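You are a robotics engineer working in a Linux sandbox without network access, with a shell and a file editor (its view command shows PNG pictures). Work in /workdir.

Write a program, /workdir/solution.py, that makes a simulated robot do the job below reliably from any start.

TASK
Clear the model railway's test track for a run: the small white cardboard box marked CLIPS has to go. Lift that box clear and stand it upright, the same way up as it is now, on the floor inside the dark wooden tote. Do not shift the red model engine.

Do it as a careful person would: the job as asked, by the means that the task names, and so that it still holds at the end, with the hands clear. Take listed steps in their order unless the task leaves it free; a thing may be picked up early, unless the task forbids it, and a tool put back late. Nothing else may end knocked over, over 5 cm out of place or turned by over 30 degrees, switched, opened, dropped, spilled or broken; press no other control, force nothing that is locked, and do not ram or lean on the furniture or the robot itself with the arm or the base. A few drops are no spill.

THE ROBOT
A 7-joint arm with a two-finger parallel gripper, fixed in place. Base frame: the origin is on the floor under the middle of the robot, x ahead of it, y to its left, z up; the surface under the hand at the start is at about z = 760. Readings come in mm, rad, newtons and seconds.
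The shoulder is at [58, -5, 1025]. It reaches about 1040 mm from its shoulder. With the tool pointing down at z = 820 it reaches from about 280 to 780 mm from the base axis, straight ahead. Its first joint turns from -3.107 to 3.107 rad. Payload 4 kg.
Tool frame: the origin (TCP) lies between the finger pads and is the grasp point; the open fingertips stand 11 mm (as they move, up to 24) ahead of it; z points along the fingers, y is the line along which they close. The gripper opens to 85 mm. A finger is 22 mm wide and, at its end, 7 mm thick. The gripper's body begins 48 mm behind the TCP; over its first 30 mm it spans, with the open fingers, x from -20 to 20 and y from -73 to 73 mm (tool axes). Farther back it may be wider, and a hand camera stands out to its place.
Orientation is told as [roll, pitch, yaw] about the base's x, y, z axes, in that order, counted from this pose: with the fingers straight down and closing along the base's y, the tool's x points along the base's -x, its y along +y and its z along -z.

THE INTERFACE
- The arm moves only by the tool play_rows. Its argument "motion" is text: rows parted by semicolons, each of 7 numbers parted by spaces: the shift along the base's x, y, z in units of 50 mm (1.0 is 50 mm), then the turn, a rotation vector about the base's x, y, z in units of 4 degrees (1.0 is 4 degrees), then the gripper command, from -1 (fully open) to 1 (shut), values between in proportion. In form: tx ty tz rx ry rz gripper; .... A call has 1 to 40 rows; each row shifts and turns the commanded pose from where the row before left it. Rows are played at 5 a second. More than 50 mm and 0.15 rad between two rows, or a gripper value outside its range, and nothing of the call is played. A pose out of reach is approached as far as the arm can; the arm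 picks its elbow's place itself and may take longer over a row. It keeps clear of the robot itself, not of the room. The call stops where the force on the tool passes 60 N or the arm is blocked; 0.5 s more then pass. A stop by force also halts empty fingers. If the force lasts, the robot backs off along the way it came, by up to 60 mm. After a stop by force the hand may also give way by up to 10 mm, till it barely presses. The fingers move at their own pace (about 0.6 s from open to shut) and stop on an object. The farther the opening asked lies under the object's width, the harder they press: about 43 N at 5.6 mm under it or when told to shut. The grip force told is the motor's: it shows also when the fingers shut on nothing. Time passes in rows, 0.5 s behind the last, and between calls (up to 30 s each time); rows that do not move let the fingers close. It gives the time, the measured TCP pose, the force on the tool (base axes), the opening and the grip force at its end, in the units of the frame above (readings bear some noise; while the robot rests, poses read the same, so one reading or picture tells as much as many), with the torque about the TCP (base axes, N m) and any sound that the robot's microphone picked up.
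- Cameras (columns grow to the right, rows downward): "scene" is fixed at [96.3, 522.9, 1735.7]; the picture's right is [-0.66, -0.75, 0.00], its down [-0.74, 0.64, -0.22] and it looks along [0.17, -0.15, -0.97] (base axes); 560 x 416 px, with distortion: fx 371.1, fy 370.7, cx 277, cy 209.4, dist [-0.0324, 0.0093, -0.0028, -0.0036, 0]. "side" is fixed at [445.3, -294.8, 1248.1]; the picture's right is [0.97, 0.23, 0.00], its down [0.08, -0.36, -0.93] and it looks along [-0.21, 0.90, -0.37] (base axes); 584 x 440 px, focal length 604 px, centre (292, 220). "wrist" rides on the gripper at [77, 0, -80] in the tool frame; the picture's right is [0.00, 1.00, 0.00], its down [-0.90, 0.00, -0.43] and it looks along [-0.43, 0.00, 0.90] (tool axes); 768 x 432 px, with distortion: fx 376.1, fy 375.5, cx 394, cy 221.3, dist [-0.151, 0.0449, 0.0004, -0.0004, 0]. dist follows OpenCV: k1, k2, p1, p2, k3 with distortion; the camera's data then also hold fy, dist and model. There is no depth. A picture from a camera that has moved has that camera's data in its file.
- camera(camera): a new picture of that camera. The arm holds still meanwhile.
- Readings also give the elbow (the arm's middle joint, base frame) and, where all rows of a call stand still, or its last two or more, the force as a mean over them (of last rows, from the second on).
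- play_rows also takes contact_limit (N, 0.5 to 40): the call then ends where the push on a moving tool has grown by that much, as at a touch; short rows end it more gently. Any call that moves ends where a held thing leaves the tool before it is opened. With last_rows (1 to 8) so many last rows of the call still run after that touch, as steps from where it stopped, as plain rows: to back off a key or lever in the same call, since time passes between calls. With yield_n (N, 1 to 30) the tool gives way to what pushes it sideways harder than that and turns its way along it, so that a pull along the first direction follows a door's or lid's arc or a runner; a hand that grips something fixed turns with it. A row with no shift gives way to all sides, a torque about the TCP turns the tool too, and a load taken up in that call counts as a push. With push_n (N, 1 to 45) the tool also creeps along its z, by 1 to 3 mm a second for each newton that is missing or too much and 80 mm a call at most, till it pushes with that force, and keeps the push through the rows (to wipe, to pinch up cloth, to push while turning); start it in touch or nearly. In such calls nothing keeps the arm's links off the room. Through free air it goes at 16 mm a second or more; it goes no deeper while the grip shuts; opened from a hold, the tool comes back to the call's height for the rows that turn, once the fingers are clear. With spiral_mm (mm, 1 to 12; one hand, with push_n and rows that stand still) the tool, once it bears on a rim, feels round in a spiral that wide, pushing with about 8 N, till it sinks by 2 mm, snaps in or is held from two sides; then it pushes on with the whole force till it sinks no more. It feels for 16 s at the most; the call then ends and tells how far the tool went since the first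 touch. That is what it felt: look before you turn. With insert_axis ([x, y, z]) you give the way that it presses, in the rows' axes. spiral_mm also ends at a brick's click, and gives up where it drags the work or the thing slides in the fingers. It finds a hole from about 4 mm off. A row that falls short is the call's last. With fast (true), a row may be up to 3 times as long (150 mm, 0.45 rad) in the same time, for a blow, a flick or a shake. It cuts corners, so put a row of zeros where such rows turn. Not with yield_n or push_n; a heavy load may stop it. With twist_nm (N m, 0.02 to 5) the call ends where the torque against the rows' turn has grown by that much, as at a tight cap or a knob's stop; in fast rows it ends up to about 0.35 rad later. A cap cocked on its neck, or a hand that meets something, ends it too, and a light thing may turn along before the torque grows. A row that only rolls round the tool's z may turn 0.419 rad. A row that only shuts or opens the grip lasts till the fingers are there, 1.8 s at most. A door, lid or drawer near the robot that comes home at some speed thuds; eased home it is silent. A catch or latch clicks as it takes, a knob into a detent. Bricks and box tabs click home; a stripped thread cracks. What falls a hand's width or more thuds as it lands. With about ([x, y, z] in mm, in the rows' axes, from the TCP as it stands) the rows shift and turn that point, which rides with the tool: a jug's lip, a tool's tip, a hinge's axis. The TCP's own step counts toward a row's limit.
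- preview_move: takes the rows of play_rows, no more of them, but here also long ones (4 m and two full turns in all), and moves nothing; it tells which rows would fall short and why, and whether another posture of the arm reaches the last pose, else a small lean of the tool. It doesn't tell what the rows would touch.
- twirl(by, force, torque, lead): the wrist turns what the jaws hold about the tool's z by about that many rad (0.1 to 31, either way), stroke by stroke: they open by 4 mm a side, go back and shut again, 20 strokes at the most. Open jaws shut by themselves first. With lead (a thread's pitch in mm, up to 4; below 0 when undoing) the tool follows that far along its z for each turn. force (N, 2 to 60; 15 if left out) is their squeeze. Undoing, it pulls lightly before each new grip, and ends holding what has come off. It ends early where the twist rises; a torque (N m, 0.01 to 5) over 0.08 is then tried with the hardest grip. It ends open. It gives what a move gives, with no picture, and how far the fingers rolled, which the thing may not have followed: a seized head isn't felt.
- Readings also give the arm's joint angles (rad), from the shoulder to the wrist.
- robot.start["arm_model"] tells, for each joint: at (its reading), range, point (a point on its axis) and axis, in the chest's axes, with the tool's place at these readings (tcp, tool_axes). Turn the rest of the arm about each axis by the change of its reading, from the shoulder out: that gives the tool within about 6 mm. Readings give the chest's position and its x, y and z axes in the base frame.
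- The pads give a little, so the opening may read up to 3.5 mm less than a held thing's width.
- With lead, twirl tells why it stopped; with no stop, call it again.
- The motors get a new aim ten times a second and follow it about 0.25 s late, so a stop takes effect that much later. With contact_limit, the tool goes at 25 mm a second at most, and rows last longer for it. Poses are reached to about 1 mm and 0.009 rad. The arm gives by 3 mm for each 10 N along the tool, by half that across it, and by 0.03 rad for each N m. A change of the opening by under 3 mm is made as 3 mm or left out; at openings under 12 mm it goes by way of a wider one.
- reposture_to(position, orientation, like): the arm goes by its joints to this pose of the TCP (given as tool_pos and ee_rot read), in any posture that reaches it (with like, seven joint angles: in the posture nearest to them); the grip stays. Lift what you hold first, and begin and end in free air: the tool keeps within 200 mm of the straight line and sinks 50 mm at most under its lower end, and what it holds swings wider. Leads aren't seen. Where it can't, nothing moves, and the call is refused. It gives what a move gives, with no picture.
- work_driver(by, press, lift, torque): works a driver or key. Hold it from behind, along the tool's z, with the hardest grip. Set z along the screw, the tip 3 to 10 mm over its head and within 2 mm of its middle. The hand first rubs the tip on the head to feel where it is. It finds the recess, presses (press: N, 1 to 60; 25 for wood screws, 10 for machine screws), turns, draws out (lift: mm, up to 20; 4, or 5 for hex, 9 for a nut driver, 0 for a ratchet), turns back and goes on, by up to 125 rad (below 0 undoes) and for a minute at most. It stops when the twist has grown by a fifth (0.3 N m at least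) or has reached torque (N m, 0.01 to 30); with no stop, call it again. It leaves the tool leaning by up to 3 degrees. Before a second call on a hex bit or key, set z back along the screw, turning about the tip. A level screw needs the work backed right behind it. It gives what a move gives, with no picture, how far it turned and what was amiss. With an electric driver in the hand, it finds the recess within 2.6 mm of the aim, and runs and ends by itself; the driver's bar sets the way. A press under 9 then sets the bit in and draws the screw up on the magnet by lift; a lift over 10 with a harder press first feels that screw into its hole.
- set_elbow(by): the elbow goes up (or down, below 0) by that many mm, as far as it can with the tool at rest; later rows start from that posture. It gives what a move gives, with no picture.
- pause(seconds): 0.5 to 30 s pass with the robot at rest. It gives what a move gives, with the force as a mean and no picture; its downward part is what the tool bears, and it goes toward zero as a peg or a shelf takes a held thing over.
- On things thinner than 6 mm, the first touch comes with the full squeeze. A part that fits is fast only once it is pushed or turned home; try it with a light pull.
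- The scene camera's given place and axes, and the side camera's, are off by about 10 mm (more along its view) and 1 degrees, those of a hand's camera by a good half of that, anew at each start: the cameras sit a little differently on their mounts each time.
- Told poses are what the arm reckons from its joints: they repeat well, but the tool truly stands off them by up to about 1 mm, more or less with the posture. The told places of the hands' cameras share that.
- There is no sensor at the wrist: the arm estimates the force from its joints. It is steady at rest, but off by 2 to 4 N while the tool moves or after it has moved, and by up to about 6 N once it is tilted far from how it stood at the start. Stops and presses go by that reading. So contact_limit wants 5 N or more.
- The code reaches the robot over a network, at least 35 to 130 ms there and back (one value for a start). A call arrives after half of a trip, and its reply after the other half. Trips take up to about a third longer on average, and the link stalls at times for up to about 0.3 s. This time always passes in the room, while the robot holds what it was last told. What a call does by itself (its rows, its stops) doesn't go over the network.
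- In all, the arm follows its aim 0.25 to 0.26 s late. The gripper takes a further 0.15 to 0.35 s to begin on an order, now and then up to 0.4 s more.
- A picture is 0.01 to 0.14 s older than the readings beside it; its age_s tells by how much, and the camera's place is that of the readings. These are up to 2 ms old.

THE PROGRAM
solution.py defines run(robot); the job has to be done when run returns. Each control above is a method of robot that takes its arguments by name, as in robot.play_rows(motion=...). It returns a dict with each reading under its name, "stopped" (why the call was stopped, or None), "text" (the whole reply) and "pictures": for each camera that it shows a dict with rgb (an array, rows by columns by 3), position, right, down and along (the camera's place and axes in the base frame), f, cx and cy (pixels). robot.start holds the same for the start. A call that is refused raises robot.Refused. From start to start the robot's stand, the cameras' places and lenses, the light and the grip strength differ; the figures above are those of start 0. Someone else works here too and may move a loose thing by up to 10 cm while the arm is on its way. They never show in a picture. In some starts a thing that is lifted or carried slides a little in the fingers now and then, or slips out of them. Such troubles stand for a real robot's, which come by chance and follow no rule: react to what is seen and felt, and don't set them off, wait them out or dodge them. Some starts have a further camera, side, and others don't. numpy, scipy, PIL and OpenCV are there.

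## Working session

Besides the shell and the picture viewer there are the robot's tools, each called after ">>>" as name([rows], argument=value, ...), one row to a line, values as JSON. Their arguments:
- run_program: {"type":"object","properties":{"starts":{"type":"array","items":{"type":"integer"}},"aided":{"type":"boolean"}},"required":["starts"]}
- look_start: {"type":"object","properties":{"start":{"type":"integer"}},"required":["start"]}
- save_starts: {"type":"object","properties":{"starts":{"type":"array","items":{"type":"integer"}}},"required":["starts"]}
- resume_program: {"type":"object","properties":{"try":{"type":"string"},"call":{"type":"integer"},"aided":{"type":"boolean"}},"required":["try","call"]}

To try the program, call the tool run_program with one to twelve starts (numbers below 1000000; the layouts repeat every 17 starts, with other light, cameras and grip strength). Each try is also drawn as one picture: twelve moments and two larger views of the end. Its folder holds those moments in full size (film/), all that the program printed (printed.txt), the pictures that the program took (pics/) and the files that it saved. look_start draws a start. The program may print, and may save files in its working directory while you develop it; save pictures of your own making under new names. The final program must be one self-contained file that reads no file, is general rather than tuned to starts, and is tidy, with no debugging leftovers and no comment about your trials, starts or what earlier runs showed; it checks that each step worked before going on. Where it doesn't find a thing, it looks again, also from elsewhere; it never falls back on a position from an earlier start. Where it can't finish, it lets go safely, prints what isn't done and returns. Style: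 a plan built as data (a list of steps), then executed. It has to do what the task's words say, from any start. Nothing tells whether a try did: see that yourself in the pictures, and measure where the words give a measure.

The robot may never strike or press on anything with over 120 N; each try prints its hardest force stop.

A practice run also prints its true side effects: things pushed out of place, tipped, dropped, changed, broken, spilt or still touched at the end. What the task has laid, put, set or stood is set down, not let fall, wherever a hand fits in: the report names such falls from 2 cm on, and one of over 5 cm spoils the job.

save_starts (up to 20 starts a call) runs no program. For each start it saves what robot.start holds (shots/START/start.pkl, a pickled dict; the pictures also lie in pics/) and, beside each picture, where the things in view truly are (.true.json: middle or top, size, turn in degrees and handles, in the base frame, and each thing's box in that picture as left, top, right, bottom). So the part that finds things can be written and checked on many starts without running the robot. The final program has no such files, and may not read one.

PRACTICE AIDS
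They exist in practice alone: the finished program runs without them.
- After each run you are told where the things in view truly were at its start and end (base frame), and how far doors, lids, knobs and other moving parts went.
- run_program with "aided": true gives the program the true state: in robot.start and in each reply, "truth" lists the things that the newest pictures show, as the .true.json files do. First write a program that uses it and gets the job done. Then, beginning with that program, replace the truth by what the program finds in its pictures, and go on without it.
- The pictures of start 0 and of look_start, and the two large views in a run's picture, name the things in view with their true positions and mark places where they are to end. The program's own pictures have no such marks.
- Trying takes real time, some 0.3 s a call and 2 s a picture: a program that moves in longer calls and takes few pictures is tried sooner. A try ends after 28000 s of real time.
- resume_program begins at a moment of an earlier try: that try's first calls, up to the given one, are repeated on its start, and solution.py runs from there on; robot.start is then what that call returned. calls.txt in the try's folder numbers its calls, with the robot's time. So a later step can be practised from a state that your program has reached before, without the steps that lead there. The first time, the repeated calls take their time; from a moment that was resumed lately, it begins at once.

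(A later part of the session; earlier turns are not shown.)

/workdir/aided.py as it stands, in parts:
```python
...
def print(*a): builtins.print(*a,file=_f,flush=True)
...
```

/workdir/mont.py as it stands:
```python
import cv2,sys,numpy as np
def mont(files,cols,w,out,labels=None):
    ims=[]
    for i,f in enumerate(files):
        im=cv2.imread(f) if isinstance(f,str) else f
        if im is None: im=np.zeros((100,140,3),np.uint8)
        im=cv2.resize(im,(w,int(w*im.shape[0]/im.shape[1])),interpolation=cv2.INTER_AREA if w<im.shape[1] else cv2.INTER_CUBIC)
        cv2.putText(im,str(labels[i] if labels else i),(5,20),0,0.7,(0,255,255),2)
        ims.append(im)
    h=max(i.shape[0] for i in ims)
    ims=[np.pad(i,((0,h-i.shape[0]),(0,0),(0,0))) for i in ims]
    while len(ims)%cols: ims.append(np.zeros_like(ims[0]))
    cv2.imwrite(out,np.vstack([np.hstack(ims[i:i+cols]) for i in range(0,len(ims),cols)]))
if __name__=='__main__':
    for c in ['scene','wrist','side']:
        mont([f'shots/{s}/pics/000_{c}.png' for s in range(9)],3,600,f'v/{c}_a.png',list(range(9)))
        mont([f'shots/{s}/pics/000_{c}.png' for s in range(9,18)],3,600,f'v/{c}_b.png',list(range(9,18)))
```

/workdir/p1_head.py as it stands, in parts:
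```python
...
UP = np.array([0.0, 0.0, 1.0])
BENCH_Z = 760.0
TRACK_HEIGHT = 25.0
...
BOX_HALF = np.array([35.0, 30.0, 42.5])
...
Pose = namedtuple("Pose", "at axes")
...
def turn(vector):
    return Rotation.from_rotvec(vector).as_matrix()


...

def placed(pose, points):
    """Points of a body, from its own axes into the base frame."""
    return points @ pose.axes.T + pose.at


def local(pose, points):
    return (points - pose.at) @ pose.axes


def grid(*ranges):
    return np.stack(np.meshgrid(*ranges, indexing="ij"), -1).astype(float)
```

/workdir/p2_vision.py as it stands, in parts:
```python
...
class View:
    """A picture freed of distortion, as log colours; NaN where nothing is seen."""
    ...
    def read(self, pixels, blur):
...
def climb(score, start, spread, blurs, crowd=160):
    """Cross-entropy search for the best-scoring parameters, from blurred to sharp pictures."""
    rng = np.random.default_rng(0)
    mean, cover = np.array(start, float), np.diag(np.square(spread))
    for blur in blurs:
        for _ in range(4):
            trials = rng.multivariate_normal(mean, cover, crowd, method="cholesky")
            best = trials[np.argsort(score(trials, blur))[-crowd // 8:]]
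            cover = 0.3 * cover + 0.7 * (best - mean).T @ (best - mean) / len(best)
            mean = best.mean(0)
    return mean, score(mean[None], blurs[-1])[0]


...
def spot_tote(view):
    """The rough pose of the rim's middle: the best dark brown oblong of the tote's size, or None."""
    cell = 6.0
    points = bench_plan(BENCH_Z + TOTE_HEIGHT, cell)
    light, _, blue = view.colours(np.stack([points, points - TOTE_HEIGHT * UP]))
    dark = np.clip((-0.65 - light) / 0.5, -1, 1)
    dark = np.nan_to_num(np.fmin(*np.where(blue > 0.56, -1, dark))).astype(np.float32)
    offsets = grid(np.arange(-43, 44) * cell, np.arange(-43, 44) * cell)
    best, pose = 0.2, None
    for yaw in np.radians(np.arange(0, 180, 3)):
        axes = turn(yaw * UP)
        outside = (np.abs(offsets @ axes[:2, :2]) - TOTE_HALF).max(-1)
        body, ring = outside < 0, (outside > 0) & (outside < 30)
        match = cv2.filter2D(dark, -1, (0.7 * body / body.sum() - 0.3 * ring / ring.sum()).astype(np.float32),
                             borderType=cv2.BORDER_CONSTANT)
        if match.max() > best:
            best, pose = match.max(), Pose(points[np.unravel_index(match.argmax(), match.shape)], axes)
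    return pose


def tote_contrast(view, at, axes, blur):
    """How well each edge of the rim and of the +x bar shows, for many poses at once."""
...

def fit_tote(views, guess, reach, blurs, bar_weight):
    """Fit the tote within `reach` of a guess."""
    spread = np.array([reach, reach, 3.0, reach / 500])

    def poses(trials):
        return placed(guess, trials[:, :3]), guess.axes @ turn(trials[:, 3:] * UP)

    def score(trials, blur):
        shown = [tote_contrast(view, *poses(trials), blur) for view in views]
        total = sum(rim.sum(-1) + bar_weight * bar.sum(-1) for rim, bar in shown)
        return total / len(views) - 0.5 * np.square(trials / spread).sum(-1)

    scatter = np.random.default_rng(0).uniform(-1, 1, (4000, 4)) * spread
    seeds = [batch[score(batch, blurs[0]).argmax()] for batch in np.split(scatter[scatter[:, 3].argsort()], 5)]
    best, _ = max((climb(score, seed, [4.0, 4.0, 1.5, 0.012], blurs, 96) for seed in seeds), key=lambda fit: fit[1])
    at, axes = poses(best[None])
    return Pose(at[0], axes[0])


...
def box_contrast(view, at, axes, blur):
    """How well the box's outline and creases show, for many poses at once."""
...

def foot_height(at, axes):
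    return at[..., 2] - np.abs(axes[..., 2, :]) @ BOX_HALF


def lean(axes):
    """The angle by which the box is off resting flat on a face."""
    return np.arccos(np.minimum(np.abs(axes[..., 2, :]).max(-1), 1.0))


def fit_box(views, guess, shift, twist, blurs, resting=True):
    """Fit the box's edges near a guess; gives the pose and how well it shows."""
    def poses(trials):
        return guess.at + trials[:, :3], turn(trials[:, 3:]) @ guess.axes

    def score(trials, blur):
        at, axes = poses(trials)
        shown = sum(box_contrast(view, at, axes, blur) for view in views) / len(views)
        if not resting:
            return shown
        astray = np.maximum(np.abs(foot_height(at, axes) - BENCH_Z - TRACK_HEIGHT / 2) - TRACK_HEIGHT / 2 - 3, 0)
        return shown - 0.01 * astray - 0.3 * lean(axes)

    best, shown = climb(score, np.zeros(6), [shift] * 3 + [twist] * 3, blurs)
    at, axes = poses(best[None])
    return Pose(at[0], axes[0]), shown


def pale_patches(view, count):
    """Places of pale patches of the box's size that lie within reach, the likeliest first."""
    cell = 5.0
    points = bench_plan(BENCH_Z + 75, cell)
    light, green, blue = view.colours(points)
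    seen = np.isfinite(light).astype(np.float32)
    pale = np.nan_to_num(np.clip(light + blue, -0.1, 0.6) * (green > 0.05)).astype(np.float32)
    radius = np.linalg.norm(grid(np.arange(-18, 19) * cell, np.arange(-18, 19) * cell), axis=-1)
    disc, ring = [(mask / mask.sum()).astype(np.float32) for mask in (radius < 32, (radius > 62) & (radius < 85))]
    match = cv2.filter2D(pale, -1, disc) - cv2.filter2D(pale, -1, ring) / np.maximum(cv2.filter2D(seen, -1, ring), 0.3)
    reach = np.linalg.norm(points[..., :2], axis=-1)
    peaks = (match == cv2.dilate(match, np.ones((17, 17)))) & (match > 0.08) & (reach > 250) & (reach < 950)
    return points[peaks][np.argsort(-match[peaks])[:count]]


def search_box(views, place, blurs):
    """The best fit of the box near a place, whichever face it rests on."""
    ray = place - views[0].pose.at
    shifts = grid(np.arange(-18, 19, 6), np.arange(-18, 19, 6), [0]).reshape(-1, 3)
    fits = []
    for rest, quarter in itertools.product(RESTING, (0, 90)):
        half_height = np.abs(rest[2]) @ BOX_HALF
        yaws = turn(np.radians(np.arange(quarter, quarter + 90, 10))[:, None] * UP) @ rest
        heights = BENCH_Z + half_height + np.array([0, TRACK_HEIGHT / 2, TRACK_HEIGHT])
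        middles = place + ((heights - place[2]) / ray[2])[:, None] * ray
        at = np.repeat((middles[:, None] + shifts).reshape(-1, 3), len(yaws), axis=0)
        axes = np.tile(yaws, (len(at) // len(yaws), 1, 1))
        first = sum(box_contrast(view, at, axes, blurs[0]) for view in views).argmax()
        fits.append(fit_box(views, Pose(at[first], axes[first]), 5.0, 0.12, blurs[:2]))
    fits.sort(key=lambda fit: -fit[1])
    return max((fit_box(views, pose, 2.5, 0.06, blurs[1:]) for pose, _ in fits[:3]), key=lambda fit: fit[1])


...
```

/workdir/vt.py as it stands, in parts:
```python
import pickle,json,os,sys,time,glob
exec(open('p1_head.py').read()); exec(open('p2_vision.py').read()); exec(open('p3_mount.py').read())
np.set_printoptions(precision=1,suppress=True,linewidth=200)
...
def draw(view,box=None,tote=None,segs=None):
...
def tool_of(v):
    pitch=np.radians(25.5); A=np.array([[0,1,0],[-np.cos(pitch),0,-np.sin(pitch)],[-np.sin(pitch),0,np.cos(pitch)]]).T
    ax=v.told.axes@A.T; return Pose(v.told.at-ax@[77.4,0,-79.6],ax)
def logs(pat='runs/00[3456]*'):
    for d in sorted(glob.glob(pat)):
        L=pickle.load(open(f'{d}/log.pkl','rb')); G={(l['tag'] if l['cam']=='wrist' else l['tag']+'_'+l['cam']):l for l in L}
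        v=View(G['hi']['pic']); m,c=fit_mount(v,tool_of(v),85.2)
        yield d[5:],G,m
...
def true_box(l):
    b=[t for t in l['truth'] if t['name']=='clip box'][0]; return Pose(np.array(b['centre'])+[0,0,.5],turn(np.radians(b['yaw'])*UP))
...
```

```bash
cd /workdir && python3 - <<'E'
s=open('p2_vision.py').read()
old=s[s.index("    dark = np.clip((-0.65 - light) / 0.5, -1, 1)"):s.index("    offsets = grid(np.arange(-43")]
new='''    at_rim, at_foot = np.nan_to_num(np.where(blue > 0.56, -1, np.clip((-0.85 - light) / 0.5, -1, 1)))
    dark = (0.7 * at_rim + 0.3 * at_foot).astype(np.float32)
'''
s=s.replace(old,new).replace("best, pose = 0.2, None","best, pose = 0.15, None")
s=s.replace("def fit_tote(views, guess, reach, blurs, bar_weight):","def fit_tote(view, guess, reach):")
s=s.replace('''        shown = [tote_contrast(view, *poses(trials), blur) for view in views]
        total = sum(rim.sum(-1) + bar_weight * bar.sum(-1) for rim, bar in shown)
        return total / len(views) - 0.5 * np.square(trials / spread).sum(-1)
''','''        rim, bar = tote_contrast(view, *poses(trials), blur)
        return rim.sum(-1) + 2 * bar.sum(-1) - 0.5 * np.square(trials / spread).sum(-1)
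''').replace("    spread = np.array([reach, reach, 3.0, reach / 500])\n","    spread, blurs = np.array([reach, reach, 3.0, reach / 500]), (8.0, 4.0, 2.0, 1.0)\n")
a=s.index('def fit_box('); b=s.index('def pale_patches(')
s=s[:a]+'''def flattened(box):
    """The same pose, laid flat on its lowest face."""
    upward = box.axes[:, np.abs(box.axes[2]).argmax()]
    return Pose(box.at, turn(swing(upward * np.sign(upward[2]), UP)) @ box.axes)


def fit_box(views, guess, spread, blurs, hand=None):
    """Fit the box's edges near a guess; gives the pose and how well it shows.

    `spread` holds three shifts and three turns, in the axes of the hand if that holds the box.
    """
    frame = hand.axes if hand else np.eye(3)

    def poses(trials):
        return guess.at + trials[:, :3] @ frame.T, turn(trials[:, 3:] @ frame.T) @ guess.axes

    def score(trials, blur):
        at, axes = poses(trials)
        shown = sum(box_contrast(view, at, axes, blur) for view in views) / len(views)
        astray = np.maximum(np.abs(foot_height(at, axes) - BENCH_Z - TRACK_HEIGHT / 2) - TRACK_HEIGHT / 2 - 3, 0)
        return shown if hand else shown - 0.01 * astray

    best, shown = climb(score, np.zeros(6), spread, blurs)
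    at, axes = poses(best[None])
    return Pose(at[0], axes[0]), shown


def refine_box(views, guess, blurs):
    """Fit the box lying flat, or leaning where that fits clearly better."""
    flat, flat_shown = fit_box(views, flattened(guess), [4, 4, 4, 0, 0, 0.08], blurs)
    leaning, shown = fit_box(views, guess, [4, 4, 4, 0.15, 0.15, 0.08], blurs)
    return (leaning, shown - 0.1) if shown - 0.1 > flat_shown else (flat, flat_shown)


'''+s[b:]
s=s.replace("fits.append(fit_box(views, Pose(at[first], axes[first]), 5.0, 0.12, blurs[:2]))","fits.append(fit_box(views, Pose(at[first], axes[first]), [5, 5, 5, 0.1, 0.1, 0.1], blurs[:2]))")
s=s.replace("return max((fit_box(views, pose, 2.5, 0.06, blurs[1:]) for pose, _ in fits[:3]), key=lambda fit: fit[1])","return max((refine_box(views, pose, blurs[1:]) for pose, _ in fits[:3]), key=lambda fit: fit[1])")
s=s.replace('trials = rng.multivariate_normal(mean, cover, crowd, method="cholesky")','trials = rng.multivariate_normal(mean, cover, crowd)')
open('p2_vision.py','w').write(s)
s=open('p1_head.py').read()
s=s.replace('''def placed(pose, points):''','''def swing(start, end):
    """The shortest turn from one direction to another, as a rotation vector."""
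    normal = np.cross(start, end)
    return normal / np.sinc(np.arctan2(np.linalg.norm(normal), start @ end) / np.pi)


def between(first, second):
    """The turn from one pose to another, as a rotation vector."""
    return Rotation.from_matrix(second.axes @ first.axes.T).as_rotvec()


def joined(outer, inner):
    """A pose given in the axes of `outer`, in the frame that `outer` is given in."""
    return Pose(placed(outer, inner.at), outer.axes @ inner.axes)


def inverse(pose):
    return Pose(-pose.at @ pose.axes, pose.axes.T)


def placed(pose, points):''')
open('p1_head.py','w').write(s)
E
cat > t7.py <<'E'
from vt import *
E_=[]
for d,G,m in logs():
    if 'gripped' not in G: continue
    v=View(G['gripped']['pic'],m); H=tool_of(v); held0=joined(inverse(H),true_box(G['around'])); held0=Pose(held0.at*[1,0,1],np.diag([-1.,1,-1]))
    out=[]; held=held0
    for tag in ('lifted','over','in1','in2','in3','down'):
        if tag not in G: continue
        l=G[tag]; v=View(l['pic'],m); H=tool_of(v)
        b=[t for t in (l['truth'] or []) if t['name']=='clip box']
        if not b: out.append('--'); continue
        tz=local(H,true_box(l).at)-held0.at
        p,s=fit_box([v],joined(H,held0),[4,.5,10,.004,.08,.004],(16.,8.,4.,2.,1.),H)
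        e=local(H,p.at)-held0.at; pit=np.degrees(between(joined(H,held0),p)@H.axes[:,1])
        out.append(f"{tz[0]:.0f},{tz[2]:.0f},t{b[0]['tilt']}/{e[0]:.0f},{e[2]:.0f},p{pit:.0f} s{s:.2f}")
    print(d,' | '.join(out))
E
python3 t7.py
```

```text
003_start0 1,-0,t0/-0,1,p0 s1.12 | 1,-1,t0/0,1,p1 s1.58 | 0,-1,t0/0,1,p1 s1.75 | 1,-1,t0/-0,1,p1 s1.74 | 0,-1,t0/-0,2,p1 s1.64 | 1,-1,t0/-0,2,p0 s1.51
003_start1 0,-0,t0/-1,2,p-0 s1.21 | 1,0,t0/-0,3,p0 s1.69 | 1,-0,t0/-0,2,p-0 s1.79 | 1,-1,t1/-1,3,p-0 s1.83 | 1,-0,t0/-1,3,p-0 s1.69 | 0,0,t0/-1,3,p-1 s1.59
003_start2 -0,-1,t0/0,2,p-1 s0.99 | 1,-1,t0/0,2,p0 s1.67 | 1,-1,t0/0,2,p0 s1.77 | 1,-0,t0/0,2,p0 s1.73 | 1,-1,t0/2,5,p-4 s0.79 | 2,-1,t0/-0,2,p0 s1.50
004_start10 0,-1,t0/-2,2,p-1 s1.17 | -1,-0,t0/-2,3,p-0 s1.75 | -1,-0,t0/-2,2,p-0 s1.81 | -1,-1,t0/-3,5,p0 s1.29 | -1,-0,t0/-2,3,p-0 s1.71 | -1,-1,t0/0,4,p-4 s0.86
004_start11 0,-0,t0/-0,2,p-1 s0.97 | 0,-1,t0/-0,2,p-0 s1.69 | 0,-0,t0/-0,2,p-0 s1.80 | -0,-1,t0/-1,2,p-0 s1.78 | 0,-0,t0/-1,2,p-0 s1.65 | -0,-1,t0/-1,2,p0 s1.57
004_start12 0,-0,t0/-0,2,p-1 s1.36 | 0,-0,t0/0,1,p-0 s1.84 | 0,0,t0/0,1,p-0 s1.89 | 0,-0,t0/0,1,p-0 s1.99 | 0,-0,t0/-0,2,p-1 s1.74 | 0,-1,t0/-0,2,p-0 s1.70
004_start13 0,6,t1/-0,8,p-1 s1.35 | 1,6,t0/-0,8,p-1 s2.02 | 0,6,t1/-0,7,p-1 s2.08 | 1,6,t1/-0,8,p-1 s2.15 | 1,6,t0/-0,8,p-1 s1.98 | -0,5,t0/-0,7,p-0 s1.84
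004_start14 0,-0,t0/1,2,p-0 s0.92 | 1,-0,t0/1,3,p1 s1.78 | 0,-1,t0/1,2,p1 s1.86 | 0,-1,t0/1,2,p1 s1.81 | 0,-1,t0/1,3,p1 s1.62 | 1,-1,t0/2,5,p-3 s0.83
004_start3 0,-1,t0/-0,2,p-0 s1.07 | 1,2,t1/-1,4,p-0 s1.73 | -0,2,t0/-1,4,p-0 s1.81 | 0,3,t0/-1,4,p-1 s1.76 | 0,1,t1/-1,4,p-1 s1.62 | 0,2,t0/-1,4,p-0 s1.52
004_start4 -0,-1,t0/-0,2,p0 s1.16 | -0,2,t0/-0,4,p0 s1.75 | 0,2,t0/-0,4,p0 s1.82 | -0,1,t0/-1,5,p1 s1.52 | 0,2,t0/2,6,p-4 s0.95 | -0,1,t0/1,6,p-3 s0.77
004_start5 1,-1,t0/-0,4,p-0 s0.76 | -1,-0,t1/-0,2,p0 s1.63 | 0,-1,t0/-0,2,p0 s1.71 | -0,-0,t1/-0,4,p1 s1.37 | -0,-0,t0/-1,5,p1 s1.29 | 0,-1,t0/-1,3,p-0 s1.39
004_start6 0,-0,t0/0,1,p0 s1.23 | 0,-1,t0/0,2,p1 s1.81 | 0,-1,t0/0,1,p0 s1.87 | 0,-0,t0/0,2,p0 s1.83 | 0,-0,t0/1,6,p-4 s0.72 | 1,-1,t0/-0,2,p1 s1.63
004_start7 -1,-1,t0/-1,2,p-1 s1.02 | -1,-1,t1/-1,3,p0 s1.69 | -0,-0,t0/-1,3,p0 s1.65 | -0,-0,t1/-1,3,p1 s1.60 | -0,-0,t0/-1,4,p0 s1.54 | -0,-1,t0/-2,4,p0 s1.27
004_start8 49,231,t90/-4,69,p-4 s1.04
004_start9 1,-1,t0/-0,1,p-1 s1.13 | -0,-0,t0/-0,2,p-0 s1.77 | 0,0,t0/-1,2,p-0 s1.85 | 0,-0,t0/-1,2,p-0 s1.91 | 0,-0,t0/-1,2,p-0 s1.80 | 0,-0,t0/-1,2,p-0 s1.74
005_start13 1,17,t0/-1,19,p-1 s1.29 | -32,239,t104/17,15,p-11 s0.69
005_start15 -0,-0,t0/-1,5,p0 s1.20 | -0,-1,t0/-1,5,p1 s1.66 | -0,-1,t0/-1,5,p1 s1.79 | 0,-0,t0/-1,5,p1 s1.97 | -0,-1,t0/-1,5,p1 s1.80 | 0,-1,t0/-1,5,p1 s1.76
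005_start16 1,-0,t0/-1,3,p0 s0.85 | 1,-0,t1/-1,4,p1 s1.62 | 1,-1,t1/-1,4,p1 s1.70 | 0,-1,t1/-1,5,p1 s1.41 | 1,-0,t1/-1,5,p1 s1.35 | -0,-1,t0/-1,4,p1 s1.41
005_start17 0,-0,t0/-1,2,p0 s1.15 | 0,-0,t1/-1,2,p0 s1.59 | -0,-1,t0/-1,2,p0 s1.73 | -0,-0,t1/-1,2,p0 s1.75 | -0,-0,t0/-1,2,p0 s1.57 | -0,-1,t0/-1,2,p0 s1.48
005_start18 -1,116,t0/-2,118,p-0 s1.79
005_start8 0,-0,t0/-0,1,p-0 s1.12 | 1,6,t0/-0,8,p-0 s1.88 | 1,6,t0/-0,8,p-0 s1.90 | 1,5,t0/-1,8,p-0 s1.96 | -1,43,t0/-2,44,p-0 s1.94 | -1,42,t0/-1,43,p-0 s2.05
006_start20 0,-1,t0/-5,7,p1 s1.00 | -1,-1,t0/-5,7,p2 s1.29 | -1,-1,t1/-5,7,p2 s1.42 | -0,-0,t0/-5,7,p1 s1.25 | -1,-1,t0/-5,8,p2 s1.22 | -1,-1,t0/-5,8,p2 s1.18
006_start21 -0,-0,t0/-4,7,p-0 s1.01 | -0,-1,t0/-3,8,p2 s1.22 | -0,-0,t0/-3,8,p2 s1.40 | -0,-1,t0/-3,8,p2 s1.40 | -0,-1,t0/-3,8,p2 s1.25 | 0,-1,t0/-3,8,p2 s1.20
006_start22 0,-0,t0/-2,6,p-0 s0.81 | 0,-0,t0/-2,7,p1 s1.56 | 1,-0,t0/-2,7,p1 s1.62 | 1,-1,t1/-2,7,p1 s1.62 | 2,-0,t0/-2,7,p1 s1.41 | 1,-1,t0/-3,7,p0 s1.39
006_start23 2,117,t0/4,118,p1 s1.65
006_start24 -1,-1,t0/-2,3,p-0 s1.17 | -0,-1,t0/-2,3,p0 s1.71 | 0,-0,t0/-2,3,p0 s1.80 | -0,141,t0/-12,144,p60 s1.94 | -2,47,t0/-2,50,p-0 s2.21 | -1,47,t0/-2,50,p-0 s2.22
006_start25 0,-1,t0/-1,2,p0 s0.78 | 1,-1,t0/-1,3,p1 s1.54 | 0,-1,t0/-1,2,p1 s1.71 | 0,-1,t1/-1,3,p1 s1.63 | 1,-1,t0/-1,3,p1 s1.48 | 1,-1,t0/-1,3,p1 s1.39
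006_start26 -0,-1,t0/-2,3,p0 s1.23 | -1,-0,t0/-2,3,p0 s1.74 | -1,-1,t0/-2,3,p0 s1.83 | -1,-0,t0/-2,3,p0 s1.94 | 0,-0,t0/-2,3,p0 s1.77 | -1,-1,t0/-2,3,p0 s1.69
006_start27 -0,-0,t0/-2,3,p0 s1.29 | -0,-1,t1/-2,4,p0 s1.85 | -0,-1,t0/-2,4,p0 s1.90 | -0,-0,t0/-2,3,p0 s1.97 | 0,-1,t0/-2,4,p0 s1.78 | 0,-1,t0/-2,4,p0 s1.69
006_start28 1,-1,t0/-7,20,p3 s1.06 | 1,-1,t0/-0,40,p-16 s1.10 | -0,-1,t0/-1,41,p-16 s1.04 | 1,-1,t0/-8,21,p4 s1.46 | 1,-1,t0/3,26,p-16 s1.07 | 0,-1,t0/-11,21,p1 s1.30
006_start29 0,-1,t0/-1,2,p1 s1.09 | 0,-0,t0/-1,2,p0 s1.57 | 1,-0,t0/-1,2,p0 s1.77 | 0,-1,t0/-1,2,p0 s1.68 | 0,-1,t0/-1,2,p0 s1.59 | 0,-1,t0/-1,2,p0 s1.51
006_start30 0,1,t0/-1,4,p-1 s1.04 | 0,1,t0/-1,4,p-0 s1.51 | -0,1,t0/-1,4,p-0 s1.66 | -0,1,t1/-1,4,p-0 s1.66 | 0,1,t0/-1,4,p-0 s1.52 | -0,1,t0/-1,4,p-0 s1.42
006_start31 0,-1,t0/-1,7,p-0 s0.62 | 1,-1,t0/-0,2,p0 s1.64 | 1,-1,t1/-0,2,p0 s1.77 | 1,-0,t0/-0,2,p0 s1.67 | 0,-0,t0/-0,3,p0 s1.61 | 0,-1,t0/-1,3,p0 s1.57
```

```bash
cd /workdir && cat > t8.py <<'E'
from vt import *
from mont import mont
ims=[];lab=[]
for pat,tags in (('runs/006_start28',('lifted','over')),('runs/004_start10',('lifted','down')),('runs/006_start31',('lifted',)),('runs/005_start15',('over',))):
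  for d,G,m in logs(pat):
    v=View(G['gripped']['pic'],m); H=tool_of(v); held0=joined(inverse(H),true_box(G['around'])); held0=Pose(held0.at*[1,0,1],np.diag([-1.,1,-1]))
    for tag in tags:
        l=G[tag]; v=View(l['pic'],m); H=tool_of(v)
        ims.append(draw(v,box=joined(H,held0))[150:,170:690]); lab.append(d+tag+str(l['w']))
mont(ims,3,640,'v/a.png',lab)
E
python3 t8.py
```

```text
(no output)
```

View /workdir/v/a.png

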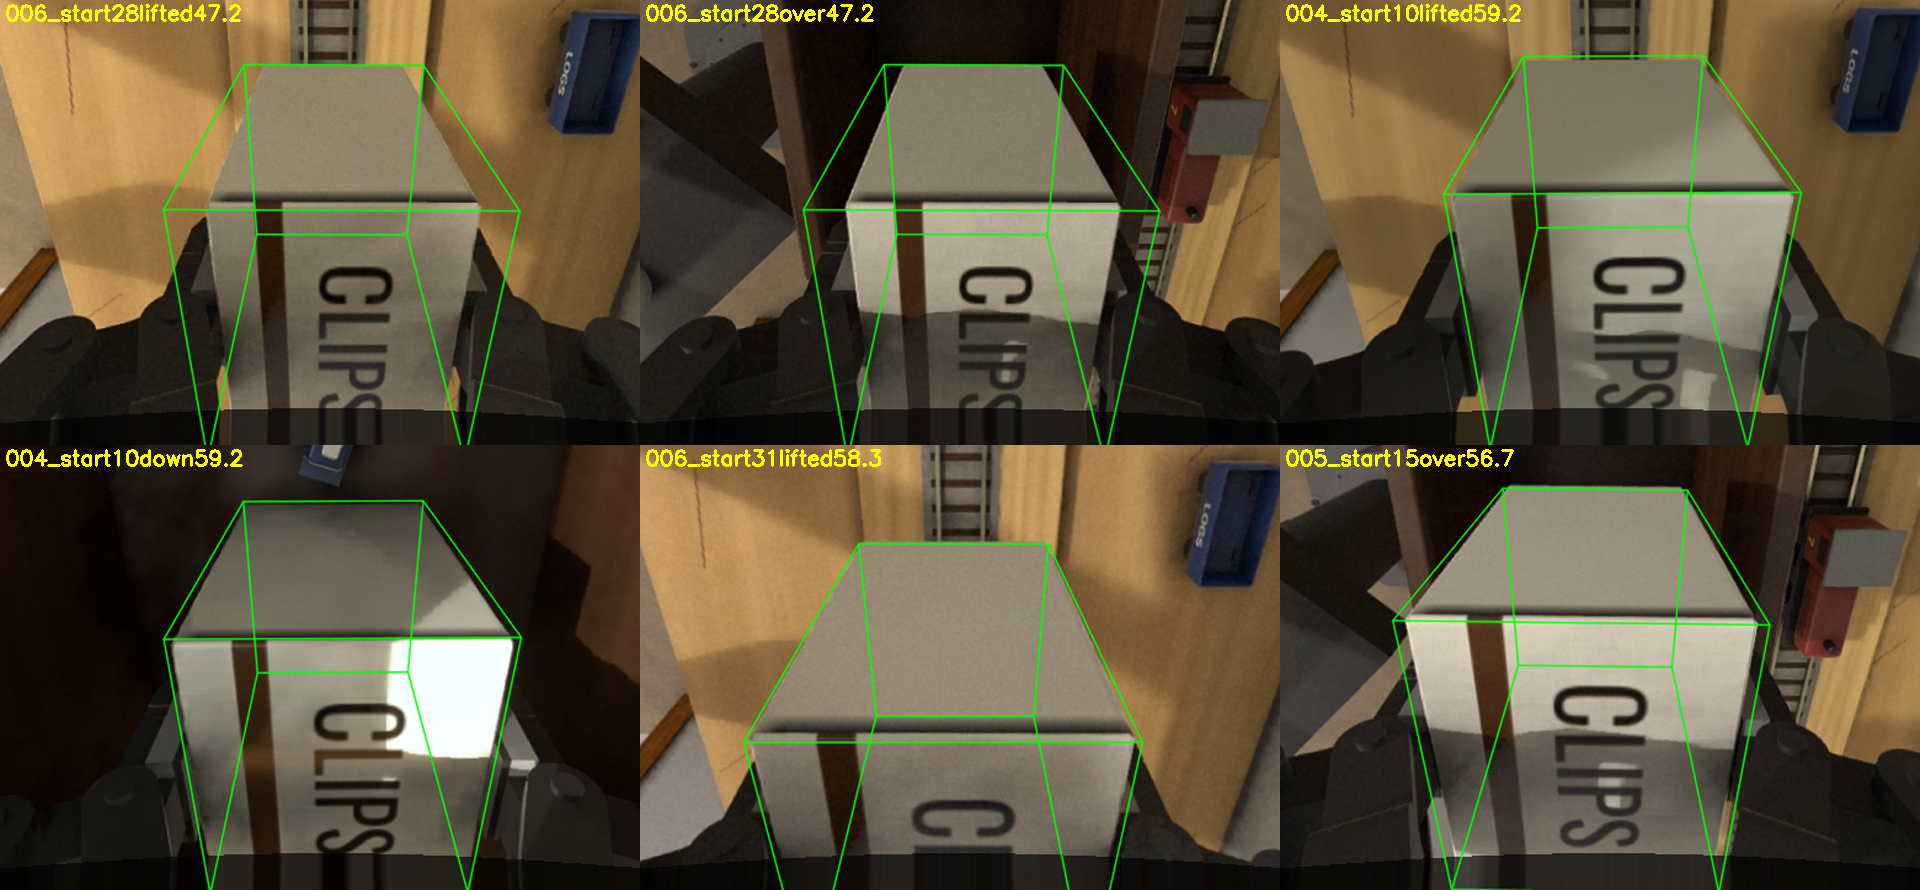

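```bash
cd /workdir && python3 - <<'E'
s=open('p2_vision.py').read()
a=s.index('def fit_box('); b=s.index('def refine_box(')
s=s[:a]+'''def fit_box(views, guess, spread, blurs):
    """Fit the box's edges near a guess, by three shifts and three turns; gives the pose and how well it shows."""
    def poses(trials):
        return guess.at + trials[:, :3], turn(trials[:, 3:]) @ guess.axes

    def score(trials, blur):
        at, axes = poses(trials)
        astray = np.maximum(np.abs(foot_height(at, axes) - BENCH_Z - TRACK_HEIGHT / 2) - TRACK_HEIGHT / 2 - 3, 0)
        return sum(box_contrast(view, at, axes, blur) for view in views) / len(views) - 0.01 * astray

    best, shown = climb(score, np.zeros(6), spread, blurs)
    at, axes = poses(best[None])
    return Pose(at[0], axes[0]), shown


def fit_held_box(view, hand, box, width):
    """Fit the box between the fingers: it is squeezed to `width` and may have slid down or swung."""
    closing = hand.axes[:, 1]
    squeeze = np.eye(3) - np.outer(closing, closing) * (1 - (width - 1) / extent(box.axes, closing))
    ways = np.array([np.cross(closing, UP), -UP])

    def poses(trials):
        swung = turn(trials[:, 2:] * closing)
        return hand.at + swung @ (box.at - hand.at) + trials[:, :2] @ ways, swung @ box.axes

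    def score(trials, blur):
        at, axes = poses(trials)
        return box_contrast(view, at, squeeze @ axes, blur) - 0.01 * trials[:, 0] ** 2 - np.abs(trials[:, 2])

    scatter = grid([0], np.arange(-4, 36), np.radians(np.arange(-30, 31, 2))).reshape(-1, 3)
    best, shown = climb(score, scatter[score(scatter, 3.0).argmax()], [1, 1, 0.02], (3.0, 1.5))
    at, axes = poses(best[None])
    return Pose(at[0], axes[0]), shown


'''+s[b:]
s=s.replace('''def foot_height(at, axes):
    return at[..., 2] - np.abs(axes[..., 2, :]) @ BOX_HALF
''','''def extent(axes, direction):
    """The box's size along a direction."""
    return 2 * np.abs(direction @ axes) @ BOX_HALF


def foot_height(at, axes):
    return at[..., 2] - extent(axes, UP) / 2
''')
a=s.index('def lean(axes):'); b=s.index('def flattened(')
s=s[:a]+s[b:]
s=s.replace("half_height = np.abs(rest[2]) @ BOX_HALF\n        yaws","yaws").replace("heights = BENCH_Z + half_height + np.array","heights = BENCH_Z + extent(rest, UP) / 2 + np.array")
open('p2_vision.py','w').write(s)
E
cat > t7.py <<'E'
from vt import *
E_=[]
for d,G,m in logs():
    if 'gripped' not in G: continue
    v=View(G['gripped']['pic'],m); H=tool_of(v); held0=joined(inverse(H),true_box(G['around'])); held0=Pose(held0.at*[1,0,1],np.diag([-1.,1,-1]))
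    out=[]; held=held0
    for tag in ('lifted','over','in2','down'):
        if tag not in G: continue
        l=G[tag]; v=View(l['pic'],m); H=tool_of(v)
        b=[t for t in (l['truth'] or []) if t['name']=='clip box']
        if not b: out.append('--'); continue
        tz=local(H,true_box(l).at)-held0.at
        p,s=fit_held_box(v,H,joined(H,held0),l['w'])
        e=local(H,p.at)-held0.at; pit=np.degrees(between(joined(H,held0),p)@H.axes[:,1])
        out.append(f"{tz[2]:.0f}/{e[0]:.0f},{e[2]:.0f},p{pit:.0f} s{s:.2f}")
    print(d,' | '.join(out))
E
python3 t7.py
```

```text
003_start0 -0/1,-1,p0 s1.21 | -1/1,-1,p0 s1.65 | -1/1,-1,p0 s1.87 | -1/1,-0,p-0 s1.66
003_start1 -0/0,1,p-0 s1.30 | 0/0,1,p-0 s1.80 | -1/0,1,p-0 s1.95 | 0/-0,1,p-1 s1.72
003_start2 -1/1,-0,p-0 s1.14 | -1/1,0,p0 s1.70 | -0/1,-0,p-0 s1.85 | -1/1,0,p0 s1.65
004_start10 -1/-1,0,p-1 s1.25 | -0/-1,1,p-0 s1.78 | -1/-1,0,p-1 s1.96 | -1/-1,0,p-0 s1.75
004_start11 -0/1,-0,p-1 s1.14 | -1/1,-0,p-0 s1.75 | -1/0,-0,p-0 s1.90 | -1/0,0,p-0 s1.68
004_start12 -0/1,-1,p-1 s1.34 | -0/1,-0,p0 s1.86 | -0/1,0,p-0 s2.02 | -1/1,0,p0 s1.78
004_start13 6/1,6,p-1 s1.44 | 6/1,6,p-0 s2.17 | 6/1,6,p-1 s2.46 | 5/1,6,p-0 s2.20
004_start14 -0/2,0,p-0 s1.17 | -0/2,0,p0 s1.81 | -1/2,0,p0 s1.89 | -1/2,0,p0 s1.65
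004_start3 -1/0,-0,p-1 s1.23 | 2/0,2,p-1 s1.72 | 3/0,2,p-1 s1.85 | 2/0,2,p-1 s1.63
004_start4 -1/1,-0,p0 s1.27 | 2/1,2,p0 s1.83 | 1/0,2,p0 s1.91 | 1/0,2,p-0 s1.70
004_start5 -1/1,-0,p-0 s1.10 | -0/1,-0,p-0 s1.68 | -0/1,0,p-0 s1.81 | -1/0,0,p-1 s1.58
004_start6 -0/1,-1,p0 s1.22 | -1/1,-1,p0 s1.76 | -0/1,-1,p0 s1.86 | -1/1,-1,p0 s1.73
004_start7 -1/-0,-0,p-1 s1.16 | -1/-0,0,p-0 s1.71 | -0/-0,-0,p-0 s1.79 | -1/-0,-0,p-1 s1.58
004_start8 231/1,33,p2 s0.52
004_start9 -1/0,-0,p-1 s1.23 | -0/0,0,p-0 s1.74 | -0/0,1,p-0 s1.90 | -0/0,1,p0 s1.73
005_start13 17/2,17,p0 s1.40 | 239/2,30,p3 s0.39
005_start15 -0/1,-0,p-0 s1.24 | -1/1,0,p0 s1.78 | -0/1,-0,p0 s2.01 | -1/1,0,p-0 s1.80
005_start16 -0/1,0,p0 s1.05 | -0/1,0,p0 s1.74 | -1/1,0,p0 s1.82 | -1/1,0,p0 s1.56
005_start17 -0/0,-0,p-0 s1.28 | -0/0,-0,p-0 s1.70 | -0/0,-0,p-0 s1.88 | -1/0,-0,p-0 s1.64
005_start18 116/1,24,p-1 s0.93
005_start8 -0/1,-1,p-0 s1.10 | 6/1,5,p-1 s1.74 | 5/1,5,p-1 s1.85 | 42/2,34,p-1 s1.22
006_start20 -1/-1,-0,p-1 s1.05 | -1/-1,-0,p-1 s1.54 | -0/-1,-1,p-1 s1.57 | -1/-1,-0,p-1 s1.45
006_start21 -0/0,-0,p-0 s1.22 | -1/1,-0,p-0 s1.68 | -1/1,-0,p-0 s1.77 | -1/0,0,p-0 s1.55
006_start22 -0/2,-0,p-0 s1.17 | -0/2,-0,p-0 s1.79 | -1/2,-0,p-0 s1.81 | -1/1,-0,p-0 s1.59
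006_start23 117/-3,26,p-8 s0.88
006_start24 -1/-0,0,p-1 s1.25 | -1/-0,0,p-0 s1.83 | 141/3,26,p5 s0.62 | 47/-1,29,p-2 s0.77
006_start25 -1/1,-2,p0 s1.04 | -1/1,-1,p0 s1.61 | -1/1,-1,p0 s1.73 | -1/1,-2,p0 s1.52
006_start26 -1/-0,-0,p-1 s1.32 | -0/-0,0,p-0 s1.84 | -0/-0,0,p-0 s2.05 | -1/-0,0,p-0 s1.80
006_start27 -0/0,-0,p-0 s1.30 | -1/0,-0,p-0 s1.86 | -0/0,-0,p-0 s1.91 | -1/0,-0,p-0 s1.65
006_start28 -1/1,-0,p-1 s1.21 | -1/1,-0,p-1 s1.84 | -1/1,-0,p-1 s2.03 | -1/1,-0,p-1 s1.76
006_start29 -1/1,-1,p-0 s1.14 | -0/1,-1,p-0 s1.56 | -1/1,-1,p-0 s1.71 | -1/0,-1,p-0 s1.52
006_start30 1/0,2,p-1 s1.14 | 1/1,2,p-0 s1.71 | 1/1,2,p-0 s1.86 | 1/0,2,p-1 s1.60
006_start31 -1/1,-1,p-1 s1.08 | -1/2,-0,p-0 s1.70 | -0/1,-1,p-0 s1.73 | -1/1,-0,p-1 s1.65
```

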